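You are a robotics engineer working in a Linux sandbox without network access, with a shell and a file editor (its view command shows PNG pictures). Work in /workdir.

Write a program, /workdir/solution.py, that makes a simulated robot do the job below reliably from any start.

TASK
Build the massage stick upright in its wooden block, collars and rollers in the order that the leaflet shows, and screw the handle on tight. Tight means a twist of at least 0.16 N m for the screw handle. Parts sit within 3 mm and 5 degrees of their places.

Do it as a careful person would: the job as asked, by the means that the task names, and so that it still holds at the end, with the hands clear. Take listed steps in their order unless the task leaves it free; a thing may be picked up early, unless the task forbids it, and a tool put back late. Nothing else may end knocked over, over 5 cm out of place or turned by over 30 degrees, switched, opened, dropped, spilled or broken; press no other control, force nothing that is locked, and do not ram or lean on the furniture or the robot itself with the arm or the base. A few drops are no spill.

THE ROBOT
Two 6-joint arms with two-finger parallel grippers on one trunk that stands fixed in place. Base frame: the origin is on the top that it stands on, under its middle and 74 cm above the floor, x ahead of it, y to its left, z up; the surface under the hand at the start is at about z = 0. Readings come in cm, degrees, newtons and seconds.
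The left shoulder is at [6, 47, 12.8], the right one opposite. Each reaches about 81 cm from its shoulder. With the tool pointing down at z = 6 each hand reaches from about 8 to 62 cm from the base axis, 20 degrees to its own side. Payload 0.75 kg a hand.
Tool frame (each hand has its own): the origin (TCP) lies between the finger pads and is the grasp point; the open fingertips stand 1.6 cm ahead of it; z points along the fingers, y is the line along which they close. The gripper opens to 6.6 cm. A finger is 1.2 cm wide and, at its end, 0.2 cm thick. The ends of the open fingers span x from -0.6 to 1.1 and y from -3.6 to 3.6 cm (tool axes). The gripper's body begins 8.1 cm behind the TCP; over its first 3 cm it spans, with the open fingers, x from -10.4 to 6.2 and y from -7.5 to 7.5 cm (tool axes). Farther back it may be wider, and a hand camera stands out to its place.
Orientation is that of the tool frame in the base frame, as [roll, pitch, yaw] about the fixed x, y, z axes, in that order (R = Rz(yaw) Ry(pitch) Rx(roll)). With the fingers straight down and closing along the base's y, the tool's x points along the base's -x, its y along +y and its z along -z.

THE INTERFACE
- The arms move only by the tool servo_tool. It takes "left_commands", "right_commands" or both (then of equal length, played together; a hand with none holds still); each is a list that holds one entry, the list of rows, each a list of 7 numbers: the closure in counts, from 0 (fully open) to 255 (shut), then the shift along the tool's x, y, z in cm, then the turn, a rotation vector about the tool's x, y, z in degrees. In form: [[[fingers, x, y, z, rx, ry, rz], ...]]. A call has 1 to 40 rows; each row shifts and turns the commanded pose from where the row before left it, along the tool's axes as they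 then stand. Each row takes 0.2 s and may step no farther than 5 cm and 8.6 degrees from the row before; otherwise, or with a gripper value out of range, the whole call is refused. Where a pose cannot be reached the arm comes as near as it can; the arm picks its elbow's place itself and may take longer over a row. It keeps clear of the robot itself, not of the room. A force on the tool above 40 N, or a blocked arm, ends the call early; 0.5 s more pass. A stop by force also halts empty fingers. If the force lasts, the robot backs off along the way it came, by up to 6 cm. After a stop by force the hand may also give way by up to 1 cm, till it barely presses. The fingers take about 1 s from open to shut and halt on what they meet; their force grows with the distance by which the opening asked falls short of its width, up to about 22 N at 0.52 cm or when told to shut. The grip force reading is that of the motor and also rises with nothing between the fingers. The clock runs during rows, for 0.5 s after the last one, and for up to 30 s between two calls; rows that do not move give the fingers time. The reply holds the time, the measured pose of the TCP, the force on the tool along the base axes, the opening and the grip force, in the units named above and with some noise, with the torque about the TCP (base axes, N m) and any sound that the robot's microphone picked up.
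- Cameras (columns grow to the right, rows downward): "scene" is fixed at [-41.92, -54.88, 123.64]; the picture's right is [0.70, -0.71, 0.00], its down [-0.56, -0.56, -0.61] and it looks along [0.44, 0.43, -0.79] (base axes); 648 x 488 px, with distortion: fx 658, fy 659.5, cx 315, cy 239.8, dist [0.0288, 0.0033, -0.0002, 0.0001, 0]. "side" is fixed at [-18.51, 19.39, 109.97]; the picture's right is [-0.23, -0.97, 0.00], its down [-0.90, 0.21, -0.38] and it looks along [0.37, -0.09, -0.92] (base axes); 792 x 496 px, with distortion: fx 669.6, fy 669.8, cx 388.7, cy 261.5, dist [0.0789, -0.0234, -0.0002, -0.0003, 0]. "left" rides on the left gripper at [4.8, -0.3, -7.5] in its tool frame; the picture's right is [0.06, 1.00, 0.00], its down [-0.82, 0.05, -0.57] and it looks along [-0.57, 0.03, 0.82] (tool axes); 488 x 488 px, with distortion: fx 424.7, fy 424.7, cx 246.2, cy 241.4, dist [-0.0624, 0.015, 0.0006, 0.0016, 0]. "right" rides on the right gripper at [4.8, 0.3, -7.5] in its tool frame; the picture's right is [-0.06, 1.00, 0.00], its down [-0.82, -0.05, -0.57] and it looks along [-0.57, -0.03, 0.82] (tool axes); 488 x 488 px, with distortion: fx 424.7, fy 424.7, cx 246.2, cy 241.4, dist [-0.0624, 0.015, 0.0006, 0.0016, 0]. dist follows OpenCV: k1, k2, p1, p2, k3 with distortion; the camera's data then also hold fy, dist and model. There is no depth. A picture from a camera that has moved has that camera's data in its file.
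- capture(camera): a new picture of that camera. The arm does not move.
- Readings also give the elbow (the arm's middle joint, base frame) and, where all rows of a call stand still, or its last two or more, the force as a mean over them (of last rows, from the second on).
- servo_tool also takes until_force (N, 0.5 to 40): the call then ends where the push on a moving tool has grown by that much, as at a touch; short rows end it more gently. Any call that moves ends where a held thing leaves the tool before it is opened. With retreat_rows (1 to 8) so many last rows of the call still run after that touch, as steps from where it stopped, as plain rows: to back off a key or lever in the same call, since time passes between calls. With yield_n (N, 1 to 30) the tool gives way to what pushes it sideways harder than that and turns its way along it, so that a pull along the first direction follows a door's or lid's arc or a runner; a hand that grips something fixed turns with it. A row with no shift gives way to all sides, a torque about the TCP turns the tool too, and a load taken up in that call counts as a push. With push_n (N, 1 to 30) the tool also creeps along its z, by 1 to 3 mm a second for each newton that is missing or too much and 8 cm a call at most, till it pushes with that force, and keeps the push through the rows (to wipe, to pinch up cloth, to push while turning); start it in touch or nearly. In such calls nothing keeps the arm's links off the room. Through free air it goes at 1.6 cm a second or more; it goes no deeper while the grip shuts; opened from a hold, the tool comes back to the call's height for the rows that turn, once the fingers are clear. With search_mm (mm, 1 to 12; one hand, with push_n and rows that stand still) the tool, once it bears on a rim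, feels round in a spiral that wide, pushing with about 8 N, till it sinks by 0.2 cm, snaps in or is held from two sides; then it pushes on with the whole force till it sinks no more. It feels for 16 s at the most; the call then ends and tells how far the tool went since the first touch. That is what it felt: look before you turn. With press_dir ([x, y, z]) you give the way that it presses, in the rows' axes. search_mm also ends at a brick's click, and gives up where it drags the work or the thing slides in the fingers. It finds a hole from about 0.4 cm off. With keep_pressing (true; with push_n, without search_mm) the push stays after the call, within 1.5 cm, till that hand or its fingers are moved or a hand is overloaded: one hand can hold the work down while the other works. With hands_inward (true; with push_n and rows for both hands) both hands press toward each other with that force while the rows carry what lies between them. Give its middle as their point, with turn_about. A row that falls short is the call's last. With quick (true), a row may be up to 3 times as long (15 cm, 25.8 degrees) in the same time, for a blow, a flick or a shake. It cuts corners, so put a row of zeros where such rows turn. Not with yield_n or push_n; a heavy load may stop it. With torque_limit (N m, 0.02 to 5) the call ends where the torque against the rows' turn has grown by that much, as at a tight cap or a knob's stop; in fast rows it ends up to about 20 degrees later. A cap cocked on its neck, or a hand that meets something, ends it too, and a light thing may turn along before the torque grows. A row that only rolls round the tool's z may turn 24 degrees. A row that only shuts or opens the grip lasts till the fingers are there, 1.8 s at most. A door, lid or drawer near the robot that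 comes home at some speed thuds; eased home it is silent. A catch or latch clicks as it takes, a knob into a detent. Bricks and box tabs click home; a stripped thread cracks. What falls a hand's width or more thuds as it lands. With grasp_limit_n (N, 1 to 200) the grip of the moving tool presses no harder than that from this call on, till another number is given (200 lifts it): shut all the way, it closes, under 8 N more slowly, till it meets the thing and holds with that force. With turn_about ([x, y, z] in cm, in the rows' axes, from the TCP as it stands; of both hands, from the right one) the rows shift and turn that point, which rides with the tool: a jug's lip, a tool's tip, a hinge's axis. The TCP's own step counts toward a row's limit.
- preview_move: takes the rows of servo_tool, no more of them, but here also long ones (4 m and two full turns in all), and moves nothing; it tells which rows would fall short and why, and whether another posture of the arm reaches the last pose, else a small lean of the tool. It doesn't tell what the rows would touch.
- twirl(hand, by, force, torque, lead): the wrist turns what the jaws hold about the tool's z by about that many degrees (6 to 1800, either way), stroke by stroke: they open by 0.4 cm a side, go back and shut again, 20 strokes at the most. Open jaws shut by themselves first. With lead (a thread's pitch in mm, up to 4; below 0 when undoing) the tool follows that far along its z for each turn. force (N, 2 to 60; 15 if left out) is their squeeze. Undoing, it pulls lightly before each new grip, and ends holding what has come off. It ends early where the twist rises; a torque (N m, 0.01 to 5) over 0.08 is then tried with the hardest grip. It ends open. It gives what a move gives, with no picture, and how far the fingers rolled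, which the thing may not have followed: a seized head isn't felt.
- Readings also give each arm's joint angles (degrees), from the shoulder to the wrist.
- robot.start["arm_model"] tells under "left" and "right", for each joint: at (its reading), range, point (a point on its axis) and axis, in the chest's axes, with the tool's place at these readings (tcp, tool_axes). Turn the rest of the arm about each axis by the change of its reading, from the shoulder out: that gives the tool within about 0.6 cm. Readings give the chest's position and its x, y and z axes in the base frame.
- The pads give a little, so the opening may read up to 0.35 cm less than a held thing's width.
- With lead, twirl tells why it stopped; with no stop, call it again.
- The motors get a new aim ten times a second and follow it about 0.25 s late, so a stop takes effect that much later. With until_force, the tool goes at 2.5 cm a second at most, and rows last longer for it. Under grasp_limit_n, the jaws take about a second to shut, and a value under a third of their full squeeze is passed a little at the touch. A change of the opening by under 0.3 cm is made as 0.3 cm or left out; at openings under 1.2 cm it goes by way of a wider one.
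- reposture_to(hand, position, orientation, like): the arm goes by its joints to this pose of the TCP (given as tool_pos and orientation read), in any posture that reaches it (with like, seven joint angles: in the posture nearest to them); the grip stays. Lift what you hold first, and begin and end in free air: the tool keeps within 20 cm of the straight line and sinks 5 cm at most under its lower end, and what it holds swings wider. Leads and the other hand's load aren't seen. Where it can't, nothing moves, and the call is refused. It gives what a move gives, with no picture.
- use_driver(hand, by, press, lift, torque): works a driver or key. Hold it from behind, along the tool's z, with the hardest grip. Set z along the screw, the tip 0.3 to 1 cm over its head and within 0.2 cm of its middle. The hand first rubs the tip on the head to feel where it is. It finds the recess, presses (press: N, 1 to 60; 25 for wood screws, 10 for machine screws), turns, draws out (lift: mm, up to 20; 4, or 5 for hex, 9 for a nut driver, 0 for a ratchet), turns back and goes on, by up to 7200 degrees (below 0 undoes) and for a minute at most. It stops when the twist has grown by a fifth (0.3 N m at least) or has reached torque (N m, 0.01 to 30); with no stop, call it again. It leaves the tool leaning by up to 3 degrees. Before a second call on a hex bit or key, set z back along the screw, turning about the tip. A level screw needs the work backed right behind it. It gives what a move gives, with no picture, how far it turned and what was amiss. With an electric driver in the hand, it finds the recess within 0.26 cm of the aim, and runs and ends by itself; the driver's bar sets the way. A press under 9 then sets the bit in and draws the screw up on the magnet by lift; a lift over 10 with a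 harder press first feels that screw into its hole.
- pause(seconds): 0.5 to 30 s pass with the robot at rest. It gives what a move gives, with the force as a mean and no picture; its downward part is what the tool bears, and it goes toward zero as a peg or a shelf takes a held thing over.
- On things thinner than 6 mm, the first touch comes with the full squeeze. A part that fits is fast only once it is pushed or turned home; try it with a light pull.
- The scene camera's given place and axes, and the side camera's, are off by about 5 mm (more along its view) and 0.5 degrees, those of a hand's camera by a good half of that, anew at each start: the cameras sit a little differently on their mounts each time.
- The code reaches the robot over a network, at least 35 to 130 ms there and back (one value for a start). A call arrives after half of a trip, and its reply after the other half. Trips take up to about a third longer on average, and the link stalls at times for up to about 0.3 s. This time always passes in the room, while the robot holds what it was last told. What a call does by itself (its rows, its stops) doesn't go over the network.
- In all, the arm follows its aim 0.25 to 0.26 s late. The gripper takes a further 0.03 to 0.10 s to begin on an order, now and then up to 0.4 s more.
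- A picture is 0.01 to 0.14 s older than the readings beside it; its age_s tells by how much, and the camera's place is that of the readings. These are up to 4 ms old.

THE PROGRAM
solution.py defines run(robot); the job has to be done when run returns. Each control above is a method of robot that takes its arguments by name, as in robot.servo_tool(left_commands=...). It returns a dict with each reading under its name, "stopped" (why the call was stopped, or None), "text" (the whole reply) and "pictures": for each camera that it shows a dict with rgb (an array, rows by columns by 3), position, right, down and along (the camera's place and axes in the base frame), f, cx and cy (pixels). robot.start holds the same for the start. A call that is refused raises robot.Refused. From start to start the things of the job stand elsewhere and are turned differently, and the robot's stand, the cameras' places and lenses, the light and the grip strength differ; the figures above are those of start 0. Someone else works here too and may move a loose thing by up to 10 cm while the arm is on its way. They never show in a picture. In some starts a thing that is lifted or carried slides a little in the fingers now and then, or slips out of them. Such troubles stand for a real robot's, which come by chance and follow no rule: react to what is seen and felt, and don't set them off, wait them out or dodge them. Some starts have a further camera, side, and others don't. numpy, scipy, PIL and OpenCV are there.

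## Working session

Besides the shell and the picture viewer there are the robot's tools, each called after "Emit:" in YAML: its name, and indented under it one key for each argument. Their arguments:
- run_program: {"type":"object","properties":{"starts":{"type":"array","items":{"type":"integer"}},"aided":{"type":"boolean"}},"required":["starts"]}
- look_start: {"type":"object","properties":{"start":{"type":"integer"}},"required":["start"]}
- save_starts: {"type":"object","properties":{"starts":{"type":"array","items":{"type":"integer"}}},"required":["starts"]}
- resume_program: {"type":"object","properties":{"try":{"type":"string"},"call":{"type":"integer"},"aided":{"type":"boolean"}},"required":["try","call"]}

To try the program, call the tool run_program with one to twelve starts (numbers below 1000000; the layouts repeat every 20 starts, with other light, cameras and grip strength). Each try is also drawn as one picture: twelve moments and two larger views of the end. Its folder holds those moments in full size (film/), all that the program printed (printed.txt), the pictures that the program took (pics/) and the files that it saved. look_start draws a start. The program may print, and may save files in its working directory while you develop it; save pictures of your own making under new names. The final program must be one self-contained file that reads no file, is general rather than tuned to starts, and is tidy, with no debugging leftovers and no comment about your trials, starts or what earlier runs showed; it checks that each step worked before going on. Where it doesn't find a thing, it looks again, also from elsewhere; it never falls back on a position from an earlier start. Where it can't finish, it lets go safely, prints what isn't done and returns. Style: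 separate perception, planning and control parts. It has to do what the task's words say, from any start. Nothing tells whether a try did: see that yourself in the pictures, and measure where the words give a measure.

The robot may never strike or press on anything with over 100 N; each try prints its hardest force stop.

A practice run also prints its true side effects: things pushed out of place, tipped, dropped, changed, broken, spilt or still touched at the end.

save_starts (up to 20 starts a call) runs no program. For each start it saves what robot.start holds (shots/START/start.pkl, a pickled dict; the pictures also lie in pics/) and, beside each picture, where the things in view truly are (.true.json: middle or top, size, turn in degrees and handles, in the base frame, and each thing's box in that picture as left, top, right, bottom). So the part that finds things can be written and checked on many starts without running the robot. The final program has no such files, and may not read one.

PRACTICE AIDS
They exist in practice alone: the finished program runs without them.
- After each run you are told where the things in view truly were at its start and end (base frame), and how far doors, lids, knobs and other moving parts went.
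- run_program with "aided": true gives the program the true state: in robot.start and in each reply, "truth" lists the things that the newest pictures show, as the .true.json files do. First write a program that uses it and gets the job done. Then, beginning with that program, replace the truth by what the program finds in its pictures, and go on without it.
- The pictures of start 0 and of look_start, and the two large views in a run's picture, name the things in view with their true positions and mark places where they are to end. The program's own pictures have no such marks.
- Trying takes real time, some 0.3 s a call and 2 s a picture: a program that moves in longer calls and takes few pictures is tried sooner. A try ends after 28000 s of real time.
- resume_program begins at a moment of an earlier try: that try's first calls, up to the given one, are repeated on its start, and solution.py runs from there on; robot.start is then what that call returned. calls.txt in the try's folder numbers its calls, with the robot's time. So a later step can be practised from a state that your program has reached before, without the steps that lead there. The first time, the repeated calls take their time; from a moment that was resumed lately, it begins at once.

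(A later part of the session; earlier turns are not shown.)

Emit:
run_program:
  starts: [2015,2016,2022,2025,125,100]
  aided: true

```text
start 2015: the program ran to its end; ended at 1014 s after 679 calls; force stops 0; side effects: none; picture: runs/041_start2015/film.png
truly, at the start (base frame, cm): end collar middle [19.4, 15.1, 0.5], turned 33.0 degrees; knobbly roller middle [7.7, 23.9, 1.2], turned 46.0 degrees; smooth roller middle [32.9, -30.8, 1.2], turned -40.0 degrees; ribbed roller middle [5.2, 34.2, 1.2], turned 78.0 degrees; ribbed roller middle [0.9, -34.6, 1.2], turned 42.0 degrees; smooth roller middle [-1.0, 12.2, 1.2], turned -44.0 degrees; knobbly roller middle [23.5, -14.1, 1.2], turned 33.0 degrees; end collar middle [23.8, -1.9, 0.5], turned -76.0 degrees; screw handle middle [17.9, -24.0, 1.7], turned 92.0 degrees; leaflet middle [43.1, 16.4, 13.3], turned -84.0 degrees; handled rod middle [13.5, 0.0, 14.6], turned -90.0 degrees
truly, at the end (base frame, cm): end collar middle [13.5, 0.0, 10.7], turned 178.0 degrees; knobbly roller middle [13.5, 0.0, 24.4], turned -46.0 degrees; smooth roller middle [13.5, 0.0, 22.0], turned -108.0 degrees; ribbed roller middle [13.5, 0.0, 17.2], turned -140.0 degrees; ribbed roller middle [13.5, 0.0, 19.6], turned -36.0 degrees; smooth roller middle [13.5, 0.0, 14.8], turned -3.0 degrees; knobbly roller middle [13.5, 0.0, 12.4], turned -5.0 degrees; end collar middle [13.5, 0.0, 26.1], turned 58.0 degrees; screw handle middle [23.6, -14.7, 1.7], turned -89.0 degrees; leaflet middle [43.1, 16.4, 13.3], turned -84.0 degrees
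[67] DROPPED collar [25.19  8.19 34.55] [([23.4, 6.1, 0.5], 139.0, 0), ([23.8, -1.9, 0.5], -76.0, 0)]
[69]   AGAIN collar[23.24  5.72  0.5 ][0. 0. 1.]q0.94
[123] DROPPED knobbly [22.41  5.74 22.46] [([7.5, 24.2, 7.1], 46.0, 0), ([23.5, -14.1, 1.2], 33.0, 0)]
[125]   AGAIN knobbly[28.11 -2.68  1.2 ][0. 0. 1.]q1.00
[129]   AGAIN collar[20.73 -5.57  0.5 ][0. 0. 1.]q0.93
[189] DROPPED smooth [ 8.58 -4.19 34.02] [([32.9, -30.8, 1.2], -40.0, 0), ([-1.0, 12.2, 1.2], -44.0, 0)]
[191]   AGAIN smooth[  2.37 -17.06   1.2 ][0. 0. 1.]q1.00
[249] DROPPED ribbed [10.16  0.98 33.9 ] [([5.2, 34.2, 1.2], 78.0, 0), ([0.9, -34.6, 1.2], 42.0, 0)]
[253]   AGAIN ribbed[ 6.37 -4.36  1.2 ][0. 0. 1.]q0.74
[354] DROPPED ribbed [27.28 -0.57 19.59] [([5.2, 34.2, 1.2], 78.0, 0), ([0.9, -34.6, 1.2], 42.0, 0)]
[356]   AGAIN ribbed[29.27  1.73  1.2 ][0. 0. 1.]q1.00
[416] DROPPED smooth [22.82 -9.57 17.46] [([32.9, -30.8, 1.2], -40.0, 0), ([-1.0, 12.2, 1.2], -44.0, 0)]
[418]   AGAIN smooth[23.78 -1.9   1.2 ][0. 0. 1.]q0.93
[510] DROPPED knobbly [23.1   0.14 28.59] [([30.0, -2.9, 6.6], -98.0, 179), ([13.5, 0.0, 12.4], -5.0, 0)]
[512]   AGAIN knobbly[33.01 -2.57  1.2 ][0. 0. 1.]q0.86
[569] DROPPED collar [11.53 -0.92 34.97] [([13.5, 0.0, 10.7], 178.0, 0), ([8.6, -7.7, 0.5], 61.0, 0)]
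[571]   AGAIN collar[ 8.55 -7.89  0.5 ][0. 0. 1.]q0.72
[622] DROPPED handle [25.16 -4.23 24.75] [([21.7, 8.6, 1.7], 7.0, 92)]
[626]   AGAIN handle[21.65  9.31  4.55][0. 0. 1.]q0.74
[630]   AGAIN handle[21.67  8.89  1.65][ 0.1  -0.99  0.  ]q0.73
[665] HANDLE lined up
Built: collar, knobbly, smooth, ribbed, ribbed, smooth, knobbly, collar. The handle is tight, at 0.00 N m.
[679] END real 839.84 cpu 121.56

start 2016: the program ran to its end; ended at 926 s after 630 calls; force stops 0; side effects: none; picture: runs/041_start2016/film.png
truly, at the start (base frame, cm): end collar middle [30.4, -3.7, 0.5], turned 39.0 degrees; knobbly roller middle [18.1, 22.1, 1.2], turned 100.0 degrees; smooth roller middle [20.6, -32.5, 1.2], turned -42.0 degrees; ribbed roller middle [18.4, 44.1, 1.2], turned -131.0 degrees; ribbed roller middle [0.9, 16.9, 1.2], turned -43.0 degrees; smooth roller middle [5.5, 28.5, 1.2], turned 35.0 degrees; knobbly roller middle [6.5, -18.6, 1.2], turned -131.0 degrees; end collar middle [21.7, 33.7, 0.5], turned -49.0 degrees; screw handle middle [25.9, 6.3, 1.7], turned 49.0 degrees; handled rod middle [13.5, 10.0, 14.6], turned -90.0 degrees; wooden block middle [13.5, 10.0, 2.3], turned -90.0 degrees; leaflet middle [43.2, 34.4, 13.3], turned -89.0 degrees
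truly, at the end (base frame, cm): end collar middle [13.5, 10.0, 10.7], turned 86.0 degrees; knobbly roller middle [13.6, 10.0, 12.4], turned 146.0 degrees; smooth roller middle [13.5, 10.0, 22.0], turned -61.0 degrees; ribbed roller middle [13.5, 9.9, 19.6], turned -79.0 degrees; ribbed roller middle [13.5, 9.9, 17.2], turned -57.0 degrees; smooth roller middle [13.5, 10.0, 14.8], turned -47.0 degrees; knobbly roller middle [13.5, 10.0, 24.4], turned 91.0 degrees; end collar middle [13.5, 10.0, 26.1], turned -30.0 degrees; screw handle middle [26.7, -2.9, 1.7], turned -59.0 degrees; leaflet middle [43.6, 34.4, 13.3], turned -88.0 degrees; handled rod middle [13.5, 10.0, 14.6], turned -90.0 degrees
[66] DROPPED collar [15.86  8.89 34.41] [([30.4, -3.7, 0.5], 39.0, 0), ([21.0, 11.7, 1.1], -142.0, 25)]
[68]   AGAIN collar[20.27 11.4   0.5 ][0. 0. 1.]q0.79
[137] DROPPED knobbly [22.25 12.41 25.92] [([31.5, 12.9, 1.2], -136.0, 0), ([6.5, -18.6, 1.2], -131.0, 0)]
[139]   AGAIN knobbly[31.05 12.89  1.2 ][0. 0. 1.]q0.93
[196] DROPPED smooth [20.77 21.75 19.9 ] [([20.6, -32.5, 1.2], -42.0, 0), ([20.3, 29.5, 1.2], 17.0, 0)]
[198]   AGAIN smooth[19.99 29.6   1.2 ][0. 0. 1.]q0.92
[258] DROPPED ribbed [20.18 23.42 31.04] [([18.4, 44.1, 1.2], -131.0, 0), ([1.1, 17.1, 7.3], -43.0, 0)]
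[260]   AGAIN ribbed[16.61 20.15  1.2 ][0. 0. 1.]q0.98
[317] DROPPED ribbed [12.27 13.3  33.96] [([29.4, 38.8, 1.2], -4.0, 180), ([13.5, 10.0, 17.2], -56.0, 180)]
[319]   AGAIN ribbed[29.33 38.81  1.2 ][0. 0. 1.]q0.79
[376] DROPPED smooth [11.61 13.19 34.73] [([19.3, 22.6, 1.2], -67.0, 180), ([13.5, 10.0, 14.8], -47.0, 0)]
[378]   AGAIN collar[20.25 14.94  0.5 ][0. 0. 1.]q0.87
[438] DROPPED knobbly [11.89 12.99 34.93] [([13.6, 10.0, 12.4], 146.0, 0), ([29.7, 15.0, 1.2], 73.0, 179)]
[440]   AGAIN knobbly[28.24 14.56  1.2 ][0. 0. 1.]q1.00
[499] DROPPED collar [28.33 11.62 34.28] [([13.5, 10.0, 10.7], 86.0, 0), ([35.1, 6.8, 0.6], 52.0, 177)]
[501]   AGAIN collar[34.8   6.66  0.5 ][0. 0. 1.]q1.00
[558] DROPPED handle [28.51 21.53 23.27] [([20.5, 17.1, 1.7], 41.0, 92)]
[560]   AGAIN handle[20.15 17.11  1.65][ 0.65 -0.76  0.  ]q0.87
[616] HANDLE lined up
Built: collar, knobbly, smooth, ribbed, ribbed, smooth, knobbly, collar. The handle is tight, at 0.00 N m.
[630] END real 807.79 cpu 111.39

start 2022: the program ran to its end; ended at 1005 s after 663 calls; force stops 0; side effects: none; picture: runs/041_start2022/film.png
truly, at the start (base frame, cm): end collar middle [29.8, -3.9, 0.5], turned -162.0 degrees; knobbly roller middle [-1.9, 31.0, 1.2], turned 47.0 degrees; smooth roller middle [12.5, -35.8, 1.2], turned -161.0 degrees; ribbed roller middle [12.1, 19.0, 1.2], turned 145.0 degrees; ribbed roller middle [24.9, -19.8, 1.2], turned -69.0 degrees; smooth roller middle [22.9, 22.1, 1.2], turned 166.0 degrees; knobbly roller middle [0.4, -21.2, 1.2], turned 110.0 degrees; end collar middle [23.4, 15.3, 0.5], turned 61.0 degrees; screw handle middle [14.1, -21.9, 1.7], turned 133.0 degrees; leaflet middle [42.6, 24.7, 13.3], turned -77.0 degrees
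truly, at the end (base frame, cm): end collar middle [13.4, 4.9, 10.7], turned 101.0 degrees; knobbly roller middle [13.5, 5.0, 12.4], turned -166.0 degrees; smooth roller middle [19.3, 4.5, 2.4], turned 46.0 degrees; ribbed roller middle [13.4, 5.0, 19.6], turned -152.0 degrees; ribbed roller middle [13.4, 5.0, 17.2], turned 177.0 degrees; smooth roller middle [13.5, 5.0, 14.8], turned 105.0 degrees; knobbly roller middle [13.4, 4.9, 22.0], turned 169.0 degrees; end collar middle [13.4, 5.0, 23.7], turned -99.0 degrees; screw handle middle [29.0, -2.9, 1.7], turned 178.0 degrees; leaflet middle [42.7, 24.7, 13.3], turned -77.0 degrees; handled rod middle [13.4, 4.9, 14.6], turned -91.0 degrees
[65] DROPPED collar [23.63  1.3  21.69] [([26.9, 1.2, 0.5], 148.0, 0), ([23.4, 15.3, 0.5], 61.0, 0)]
[67]   AGAIN collar[25.76  0.8   0.5 ][0. 0. 1.]q1.00
[123] DROPPED knobbly [ 16.6  -12.01  14.06] [([-1.9, 31.0, 1.2], 47.0, 0), ([0.2, -21.6, 7.0], 110.0, 1)]
[123]   AGAIN collar[38.53  2.53  1.5 ][ 0.22 -0.98  0.01]q0.48
[125]   AGAIN collar[38.53  2.53  1.5 ][ 0.22 -0.98  0.01]q0.48
[127]   AGAIN collar[38.53  2.53  1.5 ][ 0.22 -0.98  0.01]q0.48
[129]   AGAIN collar[38.53  2.53  1.5 ][ 0.22 -0.98  0.01]q0.48
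[129]   FORGOT collar[38.53  2.53  1.5 ][ 0.22 -0.98  0.01]q0.48
[131]   AGAIN knobbly[ 14.23 -15.17   1.2 ][0. 0. 1.]q1.00
[187] DROPPED smooth [13.48 14.62 34.84] [([12.5, -35.8, 1.2], -161.0, 0), ([22.9, 22.1, 1.2], 166.0, 0)]
[189]   AGAIN collar[27.  15.   0.5][0. 0. 1.]q1.00
[211]   AGAIN smooth[20.08  9.61  2.06][ 0.62 -0.01  0.78]q0.74
[269] DROPPED ribbed [26.13  1.49 16.02] [([12.1, 19.0, 1.2], 145.0, 0), ([24.9, -19.8, 1.2], -69.0, 0)]
[271]   AGAIN ribbed[28.75  2.83  1.2 ][0. 0. 1.]q1.00
[328] DROPPED ribbed [17.72  9.68 34.48] [([12.1, 19.0, 1.2], 145.0, 0), ([24.9, -19.8, 1.2], -69.0, 0)]
[332]   AGAIN ribbed[39.91 -5.72  1.2 ][0. 0. 1.]q0.93
[393] DROPPED smooth [15.28  4.83 33.63] [([12.5, -35.8, 1.2], -161.0, 0), ([22.9, 22.1, 1.2], 166.0, 0)]
[395]   AGAIN smooth[18.7   4.07  1.2 ][0. 0. 1.]q0.93
[416]   AGAIN smooth[19.08  3.56  1.2 ][0. 0. 1.]q0.72
[435] GAVE UP smooth
[453] DROPPED knobbly [26.17 -5.12 16.57] [([13.5, 4.9, 12.4], -166.0, 0), ([24.4, -1.3, 1.2], -142.0, 180)]
[455]   AGAIN knobbly[24.28 -1.45  1.2 ][0. 0. 1.]q1.00
[513] DROPPED collar [24.31 18.14 13.34] [([13.5, 4.9, 10.7], 101.0, 0), ([26.6, 15.7, 0.5], -61.0, 180)]
[515]   AGAIN collar[26.28 15.26  0.5 ][0. 0. 1.]q0.74
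[573] DROPPED handle [16.31 -3.79 24.72] [([12.9, -6.5, 1.7], 150.0, 92)]
[575]   AGAIN handle[12.88 -6.47  1.65][0.45 0.89 0.  ]q0.95
[594]   AGAIN handle[12.69 -7.27  1.65][ 0.45  0.89 -0.  ]q0.94
[650] HANDLE lined up
Built: collar, knobbly, smooth, ribbed, ribbed, knobbly, collar. The handle is tight, at 0.00 N m.
[663] END real 852.06 cpu 138.58

start 2025: the program ran to its end; ended at 806 s after 560 calls; force stops 1, the hardest at 48 N; side effects: ms ribbed1 on the floor; ms handle on the floor; picture: runs/041_start2025/film.png
truly, at the start (base frame, cm): end collar middle [20.2, -13.0, 0.5], turned -9.0 degrees; knobbly roller middle [22.7, 21.2, 1.2], turned -91.0 degrees; smooth roller middle [9.9, -12.3, 1.2], turned 179.0 degrees; ribbed roller middle [1.0, 24.2, 1.2], turned -125.0 degrees; ribbed roller middle [18.1, -1.8, 1.2], turned 77.0 degrees; smooth roller middle [26.1, 8.0, 1.2], turned -19.0 degrees; knobbly roller middle [10.3, -25.9, 1.2], turned 109.0 degrees; end collar middle [23.7, 39.9, 0.5], turned -117.0 degrees; screw handle middle [11.2, -33.3, 1.7], turned 2.0 degrees; leaflet middle [46.7, 25.0, 13.3], turned -97.0 degrees
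truly, at the end (base frame, cm): end collar middle [13.5, 10.0, 10.7], turned 44.0 degrees; knobbly roller middle [13.5, 10.0, 12.4], turned -33.0 degrees; smooth roller middle [13.5, 10.0, 14.8], turned -167.0 degrees; ribbed roller middle [-112.6, -230.2, -71.9], turned 91.0 degrees; ribbed roller middle [13.5, 10.0, 17.2], turned 55.0 degrees; smooth roller middle [13.5, 10.0, 19.6], turned -12.0 degrees; knobbly roller middle [13.5, 10.0, 22.0], turned 17.0 degrees; end collar middle [13.5, 10.0, 23.7], turned -148.0 degrees; screw handle middle [-69.2, 24.7, -72.3], turned -82.0 degrees; leaflet middle [46.7, 25.0, 13.3], turned -97.0 degrees; handled rod middle [13.5, 10.0, 14.6], turned -90.0 degrees; wooden block middle [13.5, 10.0, 2.3], turned -90.0 degrees
[67] DROPPED collar [16.22  8.6  35.03] [([20.2, -13.0, 0.5], -9.0, 0), ([20.7, 10.8, 1.1], 100.0, 29)]
[69]   AGAIN collar[20.88 10.66  1.11][0.47 0.01 0.88]q0.73
[128] DROPPED knobbly [23.01 15.46 29.14] [([12.6, 28.8, 1.2], -90.0, 0), ([10.3, -25.9, 1.2], 109.0, 0)]
[130]   AGAIN knobbly[13.11 28.87  1.2 ][0. 0. 1.]q1.00
[188] DROPPED smooth [14.04 10.92 35.3 ] [([9.7, -12.6, 7.0], 179.0, 1), ([26.1, 8.0, 1.2], -19.0, 0)]
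[190]   AGAIN smooth[26.85  3.63  1.2 ][0. 0. 1.]q0.82
[246] DROPPED ribbed [13.47  8.45 34.78] [([52.2, -12.2, 1.2], 37.0, 180), ([18.1, -1.8, 1.2], 77.0, 0)]
[250]   AGAIN collar[25.1  12.11  0.5 ][0. 0. 1.]q0.91
[254]   AGAIN smooth[29.12  9.39  1.2 ][0. 0. 1.]q1.00
[311] DROPPED ribbed [14.35 12.87 36.  ] [([-112.6, -231.1, -71.9], 91.0, 90), ([13.6, 10.0, 17.2], 54.0, 0)]
[311] LOST ribbed
[330] DROPPED smooth [27.13  6.52 14.66] [([13.5, 10.0, 14.8], -167.0, 180), ([28.7, 7.7, 1.2], -27.0, 0)]
[332]   AGAIN smooth[28.83  7.39  1.2 ][0. 0. 1.]q0.91
[389] DROPPED knobbly [17.68 -4.54 26.12] [([13.6, 10.0, 12.4], -33.0, 0), ([23.1, -11.8, 1.2], 0.0, 0)]
[391]   AGAIN knobbly[ 22.89 -12.03   1.2 ][0. 0. 1.]q1.00
[456] DROPPED collar [11.26  7.76 35.06] [([13.5, 10.0, 10.7], 44.0, 0), ([22.8, 3.6, 0.5], 149.0, 180)]
[466]   AGAIN collar[22.83  3.41  0.5 ][0. 0. 1.]q0.86
[539]   AGAIN handle[26.   -3.    1.65][ 0.87 -0.5   0.  ]q1.00
[559] DROPPED handle [25.36 12.53 32.97] [([-69.2, 24.7, -72.3], -82.0, 92)]
[559] LOST handle
Built: collar, knobbly, smooth, ribbed, smooth, knobbly, collar. The handle is tight, at 0.00 N m.
[560] END real 690.83 cpu 106.48

start 125: the program ran to its end; ended at 984 s after 711 calls; force stops 0; side effects: none; picture: runs/041_start125/film.png
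truly, at the start (base frame, cm): end collar middle [20.2, -13.0, 0.5], turned -9.0 degrees; knobbly roller middle [22.7, 21.2, 1.2], turned -91.0 degrees; smooth roller middle [9.9, -12.3, 1.2], turned 179.0 degrees; ribbed roller middle [1.0, 24.2, 1.2], turned -125.0 degrees; ribbed roller middle [18.1, -1.8, 1.2], turned 77.0 degrees; smooth roller middle [26.1, 8.0, 1.2], turned -19.0 degrees; knobbly roller middle [10.3, -25.9, 1.2], turned 109.0 degrees; end collar middle [23.7, 39.9, 0.5], turned -117.0 degrees; screw handle middle [11.2, -33.3, 1.7], turned 2.0 degrees; leaflet middle [46.7, 25.0, 13.3], turned -97.0 degrees
truly, at the end (base frame, cm): end collar middle [13.7, 10.2, 26.1], turned -127.0 degrees; knobbly roller middle [13.7, 10.2, 12.4], turned -163.0 degrees; smooth roller middle [13.6, 10.2, 22.0], turned 38.0 degrees; ribbed roller middle [13.6, 10.2, 17.2], turned -70.0 degrees; ribbed roller middle [13.7, 10.1, 19.6], turned 27.0 degrees; smooth roller middle [13.7, 10.2, 14.8], turned -19.0 degrees; knobbly roller middle [13.6, 10.2, 24.4], turned -70.0 degrees; end collar middle [13.7, 10.2, 10.7], turned 76.0 degrees; screw handle middle [13.7, 10.1, 31.5], turned -101.0 degrees; leaflet middle [46.7, 25.0, 13.3], turned -97.0 degrees; handled rod middle [13.7, 10.1, 14.6], turned -111.0 degrees; wooden block middle [13.6, 10.1, 2.3], turned -90.0 degrees
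Trying again: the knobbly is no longer where it was.
[92]   AGAIN knobbly[31.11 17.62  1.2 ][0. 0. 1.]q1.00
Trying again: the handle had to be laid elsewhere.
[382]   AGAIN handle[26.   -3.    1.65][ 0.87 -0.5   0.  ]q1.00
[425]    GAP 0.88 [13.7   9.9  27.39] [([13.4, 9.9, 32.2], -80.0, 0)]
[703] TURNED 2192.25 True
[709] GAP 0.18 [([13.7, 10.1, 31.5], -101.0, 0)] [([13.7, 10.1, 14.6], -111.0, 0)]
Built: collar, knobbly, smooth, ribbed, ribbed, smooth, knobbly, collar, handle. The handle is tight, at 0.38 N m.
[711] END real 2473.91 cpu 74.37

start 100: the program ran to its end; ended at 919 s after 636 calls; force stops 0; side effects: none; picture: runs/041_start100/film.png
truly, at the start (base frame, cm): end collar middle [38.4, -13.8, 0.5], turned 105.0 degrees; knobbly roller middle [15.4, 31.5, 1.2], turned 176.0 degrees; smooth roller middle [28.8, -5.5, 1.2], turned 106.0 degrees; ribbed roller middle [0.8, 28.0, 1.2], turned 111.0 degrees; ribbed roller middle [17.0, -14.5, 1.2], turned 128.0 degrees; smooth roller middle [24.4, 5.5, 1.2], turned 12.0 degrees; knobbly roller middle [12.1, -24.2, 1.2], turned 117.0 degrees; end collar middle [-4.4, 20.4, 0.5], turned -7.0 degrees; screw handle middle [13.9, -35.9, 1.7], turned 169.0 degrees; leaflet middle [45.6, 22.0, 13.3], turned -98.0 degrees
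truly, at the end (base frame, cm): end collar middle [13.6, 5.0, 10.7], turned 42.0 degrees; knobbly roller middle [13.5, 5.1, 24.4], turned 34.0 degrees; smooth roller middle [13.6, 5.1, 14.8], turned 144.0 degrees; ribbed roller middle [13.5, 5.1, 17.2], turned -12.0 degrees; ribbed roller middle [13.5, 5.1, 19.6], turned -33.0 degrees; smooth roller middle [13.5, 5.0, 22.0], turned -40.0 degrees; knobbly roller middle [13.5, 5.1, 12.4], turned -114.0 degrees; end collar middle [13.5, 5.0, 26.1], turned -101.0 degrees; screw handle middle [13.5, 5.1, 31.5], turned -57.0 degrees; leaflet middle [45.6, 22.0, 13.3], turned -98.0 degrees; handled rod middle [13.5, 5.1, 14.6], turned -109.0 degrees
Trying again: the handle had to be laid elsewhere.
[364]   AGAIN handle[29.   -6.    1.65][-0.5   0.87  0.  ]q1.00
[409]    GAP 0.88 [13.19  4.75 27.39] [([13.5, 4.8, 32.2], -38.0, 0)]
[628] TURNED 2163.20 True
[634] GAP 0.08 [([13.5, 5.1, 31.5], -57.0, 0)] [([13.5, 5.1, 14.6], -109.0, 0)]
Built: collar, knobbly, smooth, ribbed, ribbed, smooth, knobbly, collar, handle. The handle is tight, at 0.25 N m.
[636] END real 1908.55 cpu 75.26
```

```bash
cd /workdir && ls && grep -n STOPPED runs/041_start2025/log.txt | head; wc -l src/*
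```

```text
base.py
build.sh
chk_survey.py
ed.py
exp.py
kin.py
lib.py
pics
pv.py
rebuild.py
replay.py
runs
shots
show.py
solution.py
src
start0
sv.py
tmp
zoom.py
505:[449] STOPPED stopped in row 1 (left hand): the force on the tool passed its limit at 48 N (the readings are from after the stop); the commanded pose is now the measured one
   235 src/a_geometry.py
   538 src/b_perception.py
   435 src/c_planning.py
   176 src/d_control.py
   565 src/e_task.py
   213 src/p0.py
   123 src/z_dev.py
  2285 total
```

```bash
cd /workdir && cat src/e_task.py
```

```text
# ======================================================================================
# The job
# ======================================================================================

# Where the right hand looks over the table from, as x, y, azimuth and tilt; the left mirrors it.
SURVEY = [(26, -32, 5, 35), (18, -26, -10, 60), (18, -14, 20, 65), (14, -10, 60, 25), (22, -2, 100, 50),
          (26, -12, 140, 20), (9, -6, 120, 35), (9, -26, 150, 30), (12, -18, 200, 10)]
SURVEY_HEIGHT = 36.0


class Job:
    """The steps of the job. Each one names the step to go on with as soon as it cannot be repeated."""

    def __init__(self, robot):
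        link = Link(robot)
        self.arms = [Arm(link, side) for side in ("left", "right")]
        self.scene = Scene([arm.chain.shoulder for arm in self.arms])
        self.planner = Planner(self.scene, self.arms)
        self.step, self.arm = self.survey, self.arms[0]
        self.order, self.failures = [], []
        self.tours = self.line_ups = self.azimuth = self.turned = 0
        self.threaded, self.twist = False, Twist()

    @property
    def helper(self):
        return self.planner.other(self.arm)

    @property
    def missing(self):
        return self.order[len(self.scene.stack):]

    @property
    def lacking(self):
        """Whether a part that is missing from the rod has not been found on the table."""
        return any(len(self.scene.loose(kind)) < self.missing.count(kind) for kind in self.missing)

    @property
    def mount(self):
        return self.seat_handle if self.missing == ["handle"] else self.thread

    # ---------------------------------------------------------------- getting about

    def nearest_first(self, point):
        return sorted(self.arms, key=lambda arm: norm(arm.chain.shoulder - point))

    def at_stud(self, arm):
        if not arm.load:
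            return False
        offset = arm.load.moved(arm.tool).mouth - self.scene.stud
        return norm(offset * FLAT) < 1.5 and offset[2] < 2.2

    def lift_off(self, arm):
        """Takes a load that is on the rod's tip, or just over it, straight up and clear."""
        for _ in range(4):
            if self.at_stud(arm):
                arm.line(shifted(arm.tool, 3 * UP))

    def travel(self, arm, goal):
        for _ in range(2):
            arm.sweep(self.planner.path(arm, arm.chain.solve(goal)))
            log('    travel', arm.side, goal[:3, 3], arm.chain.solve(goal).round(), 'miss', arm.miss(goal))  #D
            if norm(arm.miss(goal)) < 3.0:
                return
        raise Setback(f"the {arm.side} arm did not get where it was sent")

    def park(self, arm):
        posture = np.array([-30 * np.sign(arm.chain.shoulder[1]), -22, 85, 0, 100, 0.0])
        if np.abs(arm.posture - posture).max() > 8:
            self.travel(arm, arm.chain.tool(posture))

    # ---------------------------------------------------------------- looking

    def look(self, arm):
        picture = arm.picture()
        view = arm.view(picture)
        parts = self.scene.take_in(view)
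        arm.calibration.note(arm.read_at(picture), view, parts)
        return view

    def tour(self):
        """Pictures of the whole table, taken from above everything on it, from other places each time."""
        pictures, shift = [], (0, 2, -2, 4)[self.tours % 4]
        self.tours, self.scene.mapped = self.tours + 1, False
        for arm in self.arms:
            self.park(self.planner.other(arm))
            side, height = -np.sign(arm.chain.shoulder[1]), SURVEY_HEIGHT + 2 * bool(arm.load)
            for x, y, azimuth, tilt in SURVEY:
                tool = pose([x + shift, side * y, height], hand_axes(side * (azimuth + 3 * shift), tilt))
                if self.planner.ranked(arm, [[tool]], arm.load, spare=1.0):
                    self.travel(arm, tool)
                    pictures.append((arm, arm.picture()))
        return pictures

    def calibrate(self, pictures):
        for arm in self.arms:
            own = [picture for taker, picture in pictures if taker is arm]
            arm.wood = wood_colour(own)
            views = [arm.view(picture) for picture in own]
            arm.calibration.set_tips(views[0].rays(find_fingertips(views)) @ views[0].frame[:3, :3])
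            for picture in own:
                view = arm.view(picture)
                arm.calibration.note(arm.read_at(picture), view, find_parts(view, RINGS, 0.15))
        calibrate([arm.calibration for arm in self.arms], (0, 4, 2.5, 1.2))

    def map_out(self, views):
        scene, spots = self.scene, grid(np.arange(-5, 50, 0.8), np.arange(-45, 45, 0.8), [0])
        foot = find_foot(views, spots[distance(scene.fixtures + easel(scene.leaflet), spots) > 4], scene.stack_top)
        if foot is None:
            raise Setback("the block is not in sight")
        scene.foot, scene.plate, scene.stud = foot, find_plate(views, foot), foot.centre * FLAT + STUD_TOP * UP
        scene.parts, scene.mapped = [], True
        for view in views:
            scene.take_in(view)
        check_scene(scene)  #D

    def survey(self):
        for arm in self.arms:
            arm.rise(SURVEY_HEIGHT)
        pictures = self.tour()
        self.calibrate(pictures)
        views = [arm.view(picture) for arm, picture in pictures]
        self.scene.leaflet = find_leaflet(views, grid(range(10, 60, 3), range(-51, 52, 3), range(120, 241, 10)))
        if self.scene.leaflet is None:
            raise Setback("the leaflet is not in sight")
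        self.map_out(views)
        self.order, self.step = self.read_order(views), self.thread
        log('ORDER', ''.join(k[0] for k in self.order))  #D

    def resurvey(self):
        self.map_out([arm.view(picture) for arm, picture in self.tour()])
        self.step = self.mount

    def read_order(self, views):
        """Reads the leaflet's panels, and goes closer to those that have not been seen well."""
        scene, eyes = self.scene, []
        for _ in range(12):
            place = scene.leaflet
            rollers = [read_roller(views, place, middle) for middle in ROLLER_PANELS]
            wanted = [DISC] if disc_merit(views, place) < 0.35 else ROLLER_PANELS[[not kind for kind in rollers]]
            if not len(wanted):
                return ["collar"] + rollers + ["collar", "handle"]
            point, azimuths = page_points(place, wanted)[0], place[2] + np.arange(140, 221, 20)
            lookouts = [(arm, tool) for arm in self.nearest_first(point)
                        for tool in self.planner.lookouts(arm, point, 36, (35, 55), azimuths)
                        if all(norm(tool[:3, 3] - eye) > 3 for eye in eyes)]
            for arm, tool in lookouts[:1]:
                eyes.append(tool[:3, 3])
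                self.travel(arm, tool)
                views.append(self.look(arm))
                better = find_leaflet(views, place + grid(range(-4, 5, 2), range(-12, 13, 2), (-6, 0, 6)))
                scene.leaflet = place if better is None else better
        raise Setback("the leaflet could not be read")

    def watch(self, arm, point, length, dips):
        """Views of a point from up to three sides, each taken only when it is asked for."""
        eyes = []
        for tool in self.planner.lookouts(arm, point, length, dips):
            eye = carry(tool, arm.calibration.mount[:3, 3])
            if len(eyes) < 3 and all(norm(eye - other) > 5 for other in eyes):
                eyes.append(eye)
                with suppress(NoWay):
                    self.travel(arm, tool)
                    yield self.look(arm)

    def views_of(self, spot, length):
        return (view for arm in self.nearest_first(spot) for view in self.watch(arm, spot, length, (55, 75)))

    def look_again(self):
        """While parts are lacking, goes over those that are not sure, and forgets them if they do not show again."""
        scene = self.scene
        for part in sorted(scene.parts, key=lambda part: -part.quality):
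            views = itertools.islice(self.views_of(part.centre, 33), 3)
            while self.lacking and part in scene.parts and not part.sure:
                log('  AGAIN', part)  #D
                if not next(views, None):
                    scene.parts.remove(part)
                    log('  FORGOT', part)  #D

    def search(self):
        """Looks over the table, outwards from the working hand, till no part is lacking."""
        spots = self.planner.search_spots()
        spots = spots[np.argsort(norm(spots - self.arm.tool[:3, 3]))]
        self.look_again()
        while len(spots) and self.lacking:
            view = next(self.views_of(spots[0], 40), None)
            log('  search', spots[0], len(spots), [part.kind + '?' * (not part.sure) for part in self.scene.parts])  #D
            spots = spots[1:][~self.scene.shows(view, spots)[1:]] if view else spots[1:]
            self.look_again()

    # ---------------------------------------------------------------- taking a part

    def pick(self, arm, part, grasp):
        self.arm, part.sure = arm, False
        self.failures.append(grasp)
        self.travel(arm, backed(grasp, APPROACH))
        for standoff in (APPROACH, 3.0):
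            arm.settle(backed(grasp, standoff), 0.15 * standoff)
            view = self.look(arm)
            fit = fit_part(view, part, UP)
            centre = view.on_level(unit(fit.centre - view.position), part.centre[2])
            log('    pick', fit, centre - part.centre)  #D
            if fit.quality < 0.6 or norm(centre - part.centre) > 1.2 or norm(fit.centre - centre) > 1.5:
                self.scene.parts = [other for other in self.scene.parts if other is not part]
                raise Setback(f"the {part.kind} is no longer where it was")
            if standoff == APPROACH and self.scene.contradicts(part):
                raise Setback(f"the {part.kind} does not lie as it seemed to")
            grasp = shifted(pivoted(grasp, swing(part.axis * FLAT, fit.axis * FLAT), part.centre), centre - part.centre)
            part = Part(part.kind, centre, fit.axis)
            if not self.planner.ranked(arm, [[backed(grasp, 3.0), grasp]], without=part, least=0.0, spare=1.0):
                raise Setback(f"there is no room to take the {part.kind} that way")
        arm.closure = closure_for(opening(part.kind))
        if arm.creep(grasp, grasp[:3, 2], 0.7, 2.5) < 0.6:
            arm.grip(SHUT)
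        log('    grip', arm.reading('grip_width'))  #D
        if not arm.grips(part.kind):
            arm.grip(0)
            arm.line(backed(arm.tool, APPROACH))
            self.look(arm)
            raise Setback(f"the fingers missed the {part.kind}")
        self.failures.pop()
        self.scene.parts = [other for other in self.scene.parts if norm(other.centre - part.centre) > 2.0]
        arm.load = gripped(part, arm.tool)
        for tool in self.planner.lifting(arm):
            arm.line(tool)

    def put_down(self, arm):
        tool = next(filter(self.untried, self.planner.set_downs(arm, arm.load)), None)
        if tool is None:
            raise Setback(f"there is no room to put the {arm.load.kind} down")
        self.failures.append(tool)
        self.travel(arm, shifted(tool, 6 * UP))
        arm.settle(shifted(tool, 2.5 * UP), 0.5)
        arm.creep(tool, -UP, 0.5)
        self.failures.pop()
        self.scene.parts.append(arm.load.moved(tool).settled())
        self.release(arm)
        self.look(arm)

    def shove(self, arm, part, tool, way):
        self.arm = arm
        self.failures.append(tool)
        self.travel(arm, backed(tool, APPROACH))
        arm.grip(SHUT)
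        arm.settle(backed(tool, 5.0), 0.4)
        if arm.creep(tool, tool[:3, 2], 0.7, 2.0) < 0.6:
            arm.creep(shifted(tool, (SHOVE + 1.3) * way), way, 0.7, 2.0)
            self.scene.parts = [other for other in self.scene.parts if other is not part]
            self.scene.parts.append(part.moved(pose(SHOVE * way)))
        arm.line(shifted(backed(arm.tool, APPROACH), -way))
        arm.grip(0)

    @staticmethod
    def release(arm):
        arm.grip(0)
        arm.load = None
        arm.line(backed(arm.tool, RETREAT))

    def untried(self, tool):
        return all(np.abs((tool - other) * [5, 5, 5, 1]).max() > 1.2 for other in self.failures)

    def first_open(self, ways):
        """Of the ways to get at a part, as (merit, arm, part, pose, ...), the best that is still worth a try."""
        return next((way[1:] for way in best_first(ways) if self.untried(way[3]) and way[1].admits(way[3])), None)

    def fetch(self, kind):
        """Gets a part of that kind into a hand that can mount it. One that lies badly is moved first."""
        planner, parts = self.planner, self.scene.loose(kind)
        for _ in range(2):
            if way := self.first_open(planner.fetchings(parts)):
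                self.pick(*way)
                return
            for arm in self.arms:
                self.park(arm)
        pairs = list(itertools.product(self.arms, parts))
        if way := self.first_open((merit, *pair, grasp) for pair in pairs
                                  for merit, grasp in planner.grasps(*pair, for_mounting=False)):
            self.pick(*way)
            self.put_down(self.arm)
            raise Setback(f"the {kind} had to be laid elsewhere")
        if way := self.first_open((merit, *pair, *how) for pair in pairs for merit, *how in planner.shoves(*pair)):
            self.shove(*way)
            raise Setback(f"the {kind} had to be pushed clear")
        self.failures = []
        self.scene.doubt(kind)
        raise Setback(f"no {kind} is in sight and in reach")

    def take_next(self):
        """Gets the next part into a hand. One that has failed to go on a few times is taken afresh."""
        if self.arm.load and (self.line_ups >= 3 or not self.planner.mountings(self.arm, self.arm.load)):
            self.put_down(self.arm)
        if not self.arm.load:
            self.line_ups = 0
            self.search()
            self.fetch(self.missing[0])

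    # ---------------------------------------------------------------- the rings

    def check_load(self, picture, over_wood=True):
        """Measures where the load sits in the fingers. Only against wood does it have to stand out."""
        arm, view = self.arm, self.arm.view(picture, past_load=False)
        load = arm.load.moved(view.tool)
        fit = fit_load(view, load)
        log('    load', fit.moved(np.linalg.inv(view.tool)), 'was', arm.load.centre, truth_error(fit))  #D
        if not arm.grips(load.kind) or (over_wood and fit.quality < 0.45):
            raise Setback(f"the {load.kind} does not sit well in the fingers")
        if over_wood or fit.quality > 0.6:
            arm.load = as_load(fit, view.tool)
            if norm(np.cross(fit.axis, load.axis)) > 0.22:
                raise Setback(f"the {load.kind} has swung in the fingers")

    def sight_stud(self):
        """Looks straight down the rod and notes where its tip is."""
        arm, scene = self.arm, self.scene
        self.travel(arm, self.planner.above_stud(arm, self.azimuth))
        for tolerance, aside in ((0.6, 0.7), (0.3, 0.8), (0.2, 1.2)):
            arm.settle(self.planner.above_stud(arm, self.azimuth), tolerance)
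            picture = arm.picture()
            self.check_load(picture)
            view = arm.view(picture)
            stud = find_stud(view, scene.stud)
            if stud is None:
                break
            scene.move_stud(stud)
            if norm((stud - view.position) * FLAT) < aside:
                return
        self.step = self.resurvey
        raise Setback("the rod's tip is not in sight")

    def line_up(self):
        """Brings the load just over the rod's tip, from above, so that the joints lag as they will lower down."""
        arm, planner = self.arm, self.planner
        self.line_ups += 1
        self.check_load(arm.picture(), over_wood=False)
        mountings = planner.mountings(arm, arm.load)
        if not mountings:
            raise Setback("the rod is out of reach")
        self.azimuth = mountings[3 * (self.line_ups - 1) % len(mountings)][1]
        self.sight_stud()
        arm.settle(planner.over_rod(arm.load, self.azimuth, STUD_TOP + 3.0), 0.6)
        arm.creep(planner.over_rod(arm.load, self.azimuth, STUD_TOP + 1.4), -UP, 0.5, 2.0)
        self.check_load(arm.picture())
        arm.creep(planner.over_rod(arm.load, self.azimuth, STUD_TOP + 0.6), -UP, 0.3)
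        goal = planner.over_rod(arm.load, self.azimuth, max(arm.load.moved(arm.tool).mouth[2], STUD_TOP + 0.4))
        arm.settle(goal, 0.1 if arm.load.kind == "handle" else 0.18, 8)

    def thread(self):
        """Lowers the next ring over the rod's tip and lets it slide down."""
        self.take_next()
        arm, scene, kind = self.arm, self.scene, self.missing[0]
        self.threaded = False
        try:
            self.line_up()
            height = max(scene.stack_top + 0.5, STUD_TOP - 4)
            height += arm.creep(self.planner.over_rod(arm.load, self.azimuth, height), -scene.rod_axis, 0.5)
            if height > STUD_TOP - 1.5:
                raise Setback(f"the {kind} did not go onto the rod")
            self.threaded = arm.grips(kind)
        finally:
            if self.threaded or (not arm.grips(kind) and norm((arm.tool[:3, 3] - scene.stud) * FLAT) < 10):
                self.step = self.confirm
        self.release(arm)

    def confirm(self):
        """Checks that the ring that left the hand lies on the stack, or at least went down the rod and nowhere else."""
        scene, kind = self.scene, self.missing[0]
        calibrate([arm.calibration for arm in self.arms], (1.0,))
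        place = Part(kind, scene.on_rod(scene.stack_top + HALF[kind]), scene.rod_axis)
        below = scene.stack[-1] if scene.stack else "foot"
        if not any(lies_on_stack(view, place, below) for view in self.watch(self.arm, place.centre, 28, (40,))):
            scene.doubt(kind)
            self.search()
            if not self.threaded or len(scene.loose(kind)) >= self.missing.count(kind):
                self.step = self.thread
                raise Setback(f"the {kind} is not on the rod")
        scene.stack.append(kind)
        log('ON', kind)  #D
        self.step = self.mount

    # ---------------------------------------------------------------- the handle

    @property
    def collar_top(self):
        return STACK_FOOT + sum(2 * HALF[kind] for kind in self.order[:-1])

    def measure_gap(self):
        """The gap under the handle as the helping hand sees it, or None if there is no handle on the rod."""
        top = self.scene.on_rod(self.collar_top)
        gaps = (handle_gap(view, top) for view in self.watch(self.helper, top + UP, 20, (29,)))
        return next((gap for gap in gaps if gap is not None), None)

    def lower_handle(self):
        """Presses the handle onto the stud. The helper's view and the hand's height must both bear that out."""
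        arm = self.arm
        self.line_up()
        log('   over', truth_of('screw handle'), truth_of('rod'))  #D
        arm.creep(self.planner.over_rod(arm.load, self.azimuth, STUD_TOP - 1.8), -self.scene.rod_axis, 0.25, 1.2)
        gap = self.measure_gap()
        log('   GAP', gap, arm.load.moved(arm.tool).mouth, truth_of('screw handle'))  #D
        if gap is None or not arm.grips("handle"):
            raise Setback("the handle is not over the stud")
        slide = self.collar_top + gap - arm.load.moved(arm.tool).mouth[2]
        if abs(slide) > 0.7:
            arm.load = arm.load.moved(pose(np.clip(slide, -BULGE, BULGE) * arm.load.axis))
            raise Setback("the handle has slid in the fingers")
        if gap > GAP_SEATED + 0.22:
            raise Setback("the handle did not go onto the stud")

    def hold_rod(self):
        helper = self.helper
        for before, at in self.planner.holds(helper)[:1]:
            self.travel(helper, before)
            helper.settle(before, 0.5)
            view = helper.view(helper.picture())  #D
            log('    foot', fit_part(view, self.scene.foot), self.scene.foot)  #D
            helper.creep(at, at[:3, 2], 1.2, 2.0)
            helper.grip(SHUT)
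        if not helper.grips("foot"):
            raise Setback("the rod could not be held")

    def seat_handle(self):
        """Sets the handle on the stud and starts its thread."""
        self.take_next()
        arm, scene, planner = self.arm, self.scene, self.planner
        try:
            self.lower_handle()
        except Setback:
            if self.at_stud(arm) and not arm.grips("handle"):
                scene.stack.append("handle")
                arm.load, self.step = None, self.inspect
            raise
        handle = arm.load.moved(arm.tool)
        scene.stack.append("handle")
        load, arm.load, self.step = arm.load, None, self.screw
        last = planner.stroke(arm, load, self.azimuth)[1]
        arm.arc(planner.over_rod(load, last, handle.mouth[2]), handle.mouth, 4.0)
        self.hold_rod()
        self.twist.note(self.torques())
        self.swing_back(planner.over_rod(load, self.azimuth, handle.mouth[2]), handle.mouth)
        self.release(arm)

    def swing_back(self, tool, centre):
        """Opens the fingers and takes them round the handle."""
        self.arm.grip(closure_for(opening("handle")))
        self.arm.expect_free(self.arm.arc(tool, centre, 8.0))

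    def torques(self):
        """What each of the two wrists feels against the screwing."""
        return np.array([self.arm.reading("wrist_torque")[2], -self.helper.reading("wrist_torque")[2]])

    def regrip(self, tool):
        """Takes the handle on the rod, near that pose. Gives the handle's middle as it was seen."""
        arm = self.arm
        arm.settle(tool, 0.6)
        view, expected = arm.view(arm.picture()), TURNING_GRIP.moved(tool)
        handle = fit_part(view, expected, basis(UP).T[:2])
        log('    regrip', handle, handle.centre - expected.centre, truth_of('screw handle'), truth_of('rod'), truth_of('block'))  #D
        offset = handle.centre - expected.centre
        offset *= FLAT * (handle.quality > 0.6 and norm(offset) < 1.5)
        arm.settle(shifted(tool, offset), 0.25, 2)
        arm.grip(SHUT)
        if not (arm.grips("handle") and self.helper.grips("foot")):
            raise Setback("a hand has lost the stick")
        return expected.centre + offset

    def turn(self, centre, azimuth, last):
        """One stroke, in small steps once the handle bears."""
        arm = self.arm
        while azimuth > last + 4 and self.turning:
            if self.twist.bearing:
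                aim, centre = azimuth - 3, carry(arm.tool, TURNING_GRIP.centre)
                stopped = arm.arc(pivoted(arm.tool, about(2, -3), centre), centre, 3.5)
            else:
                aim, pace = last, 7.0 if self.turned < 0.8 * THREAD else 3.5
                stopped = arm.arc(self.planner.turning(last), centre, pace, torque_limit=Twist.LASTING)
            self.twist.note(self.torques(), stopped)
            reached = aim + (heading(arm.tool[:3, 2]) - aim + 180) % 360 - 180
            self.turned, azimuth = self.turned + max(azimuth - reached, 10), reached

    @property
    def turning(self):
        return not self.twist.tight and self.turned < 1.6 * THREAD

    def screw(self):
        """Turns the handle stroke by stroke against the helping hand."""
        arm, planner, azimuth = self.arm, self.planner, self.azimuth
        self.step, self.turned, self.twist.felt = self.inspect, 0.0, []
        if not self.helper.grips("foot"):
            self.hold_rod()
        first, last = planner.stroke(arm, TURNING_GRIP, azimuth)
        log('STROKE', first, last)  #D
        self.travel(arm, backed(planner.turning(azimuth), RETREAT))
        while self.turning:
            centre = self.regrip(planner.turning(azimuth))
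            self.turn(centre, azimuth, last)
            azimuth = first if self.turning else self.azimuth
            self.swing_back(planner.turning(azimuth), centre)
        log('TURNED', self.turned, self.twist.tight)  #D
        self.release(arm)
        self.release(self.helper)

    def inspect(self):
        """Checks that the handle is tight and all the way down."""
        gap = self.measure_gap()
        log('GAP', gap, truth_of('screw handle'), truth_of('rod'))  #D
        if gap is None:
            self.scene.stack.pop()
            self.step = self.seat_handle
            raise Setback("the handle has come off")
        if not self.twist.tight or gap > GAP_HOME + 0.35:
            self.step = self.screw
            raise Setback("the handle is not screwed home")
        self.step = None

    # ---------------------------------------------------------------- the whole

    def free_hands(self):
        """Opens a hand that has lost its load, and takes the hands off the stick."""
        for arm in (self.arm, self.helper):
            if arm.load and not arm.grips(arm.load.kind):
                arm.load = None
                arm.grip(0)
            elif arm.closure and not arm.load:
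                self.release(arm)
            self.lift_off(arm)

    def build(self):
        setbacks = {}
        while self.step:
            try:
                self.step()
            except Setback as setback:
                log('SETBACK', setback)  #D
                stage = len(self.missing)
                setbacks[stage] = setbacks.get(stage, 0) + 1
                if setbacks[stage] > (15 if self.order else 3):
                    raise
                print(f"Trying again: {setback}.")
                with suppress(Setback):
                    self.free_hands()
                    if isinstance(setback, NoWay):
                        self.park(self.helper)

    def withdraw(self):
        """Lays down what the hands still hold and takes them clear."""
        with suppress(Setback):
            self.free_hands()
        for _ in range(3):
            with suppress(Setback):
                if self.arm.load:
                    self.put_down(self.arm)
        for arm in self.arms:
            with suppress(Setback):
                self.park(arm)


def run(robot):
    job = Job(robot)
    try:
        job.build()
        print(f"Built: {', '.join(job.scene.stack)}. The handle is tight, at {job.twist.lasting:.2f} N m.")
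    except Setback as setback:
        print(f"Not done: {setback}. On the rod: {', '.join(job.scene.stack) or 'nothing'}. The handle is not tight.")
    job.withdraw()
```

```bash
cd /workdir && sed -n 485,520p runs/041_start2025/log.txt | cut -c1-260; sed -n '445,452p' runs/041_start2025/calls.txt | cut -c1-300
```

```text
[430]     on stack 0.91 [-0.03 -0.02 -0.13] True False
[430] ON knobbly
[431]     admits [25.61 12.8   1.56] [ 0.44  0.   -0.9 ] every row is in reach
[432]     travel left [28.14 15.82  9.65] [-41.  20.  98. -29.  65. -78.] miss [ 0.16  0.26 -0.97]
[433]     pick collar[25.01 12.04  0.47][0. 0. 1.]q1.00 [-0.05 -0.1   0.  ]
[434]       settle [-0.31 -0.2   0.01] [-0.67 -0.08 -0.    0.33 -0.12 -0.26]
[435]     pick collar[25.04 12.15  0.67][0. 0. 1.]q1.00 [0.01 0.09 0.  ]
[436]       creep [-0.06  0.16 -0.04] 2.38 lag 0 [ 0.7 -0.5  1.1]
[437]       creep [-0.11 -0.01  0.04] 1.58 lag 0 [ 0.  -0.6  1. ]
[438]       creep [-0.02 -0.15  0.06] 0.92 lag 0.04 [ 0.9 -1.   1.8]
[439]       creep [ 0.08  0.07 -0.05] 0.22 lag 0.04 [-0.1 -0.2  1.7]
[440]       creep [ 0.04  0.01 -0.01] 0.13 lag 0.20 [-0.8  3.7 10.3]
[441]       creep [ 0.04  0.01 -0.02] 0.13 lag 0.37 [-2.1  7.2 11.8]
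[442]       creep [ 0.01  0.04 -0.02] 0.12 lag 0.53 [-3.9 10.7 16.3]
[443]       creep [ 0.    0.04 -0.02] 0.12 lag 0.69 [-5.3 11.  17.8]
[444]       creep [ 0.    0.04 -0.02] 0.12 lag 0.85 [-5.5 13.7 22.5]
[445]       creep [-0.04  0.07 -0.01] 0.11 lag 1.00 [-6.8 14.8 25.1]
[446]       creep [-0.04  0.07 -0.01] 0.11 lag 1.15 [-5.8 15.1 25.6]
[447]       creep [-0.07  0.08 -0.01] 0.10 lag 1.29 [-4.6 17.9 34.2]
[448]       creep [-0.07  0.08 -0.01] 0.10 lag 1.43 [-5.2 18.7 34.6]
[449] STOPPED stopped in row 1 (left hand): the force on the tool passed its limit at 48 N (the readings are from after the stop); the commanded pose is now the measured one
[449]       creep [-0.01  0.09 -0.03] 0.10 lag 1.57 [-2.2  1.8  4.3]
[450]     grip 2.88
[450]     lifting 2.83 2.96 [0. 0. 1.]
[453] TEXT heard: thud, thud
[456] DROPPED collar [11.26  7.76 35.06] [([13.5, 10.0, 10.7], 44.0, 0), ([22.8, 3.6, 0.5], 149.0, 180)]
[457]     travel left [-5.01 13.28 26.53] [-108.   11.   72.   -0.   97.  -65.] miss [ 0.28 -0.31 -0.15]
[458]   search [9.17 1.58 1.  ] 207 ['handle']
[459]     travel left [ 0.99 13.28 26.53] [-98.   8.  75.  -0.  97. -55.] miss [-0.1   0.48  0.3 ]
[460]   search [15.17  1.58  1.  ] 167 ['handle']
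[461]     travel left [-6.16 23.42 26.53] [-117.   -6.   90.   -0.   96.  -54.] miss [ 0.21  0.01 -0.26]
[462]   search [3.17 7.58 1.  ] 162 ['handle']
[463]     travel left [ 6.99 19.28 26.53] [-88.  -4.  88.  -0.  96. -44.] miss [-0.11 -0.46 -0.07]
[464]   search [21.17  7.58  1.  ] 153 ['handle']
[465]     travel left [ 6.99 25.28 26.53] [-87. -15.  97.  -0.  98. -44.] miss [-0.03  0.51  0.11]
[466]   search [21.17 13.58  1.  ] 144 ['handle', 'collar?']
445 645.3 s servo_tool
446 646.0 s servo_tool
447 646.8 s servo_tool
448 647.5 s servo_tool
449 648.5 s servo_tool
450 650.1 s servo_tool
451 650.8 s servo_tool
452 652.0 s servo_tool
```

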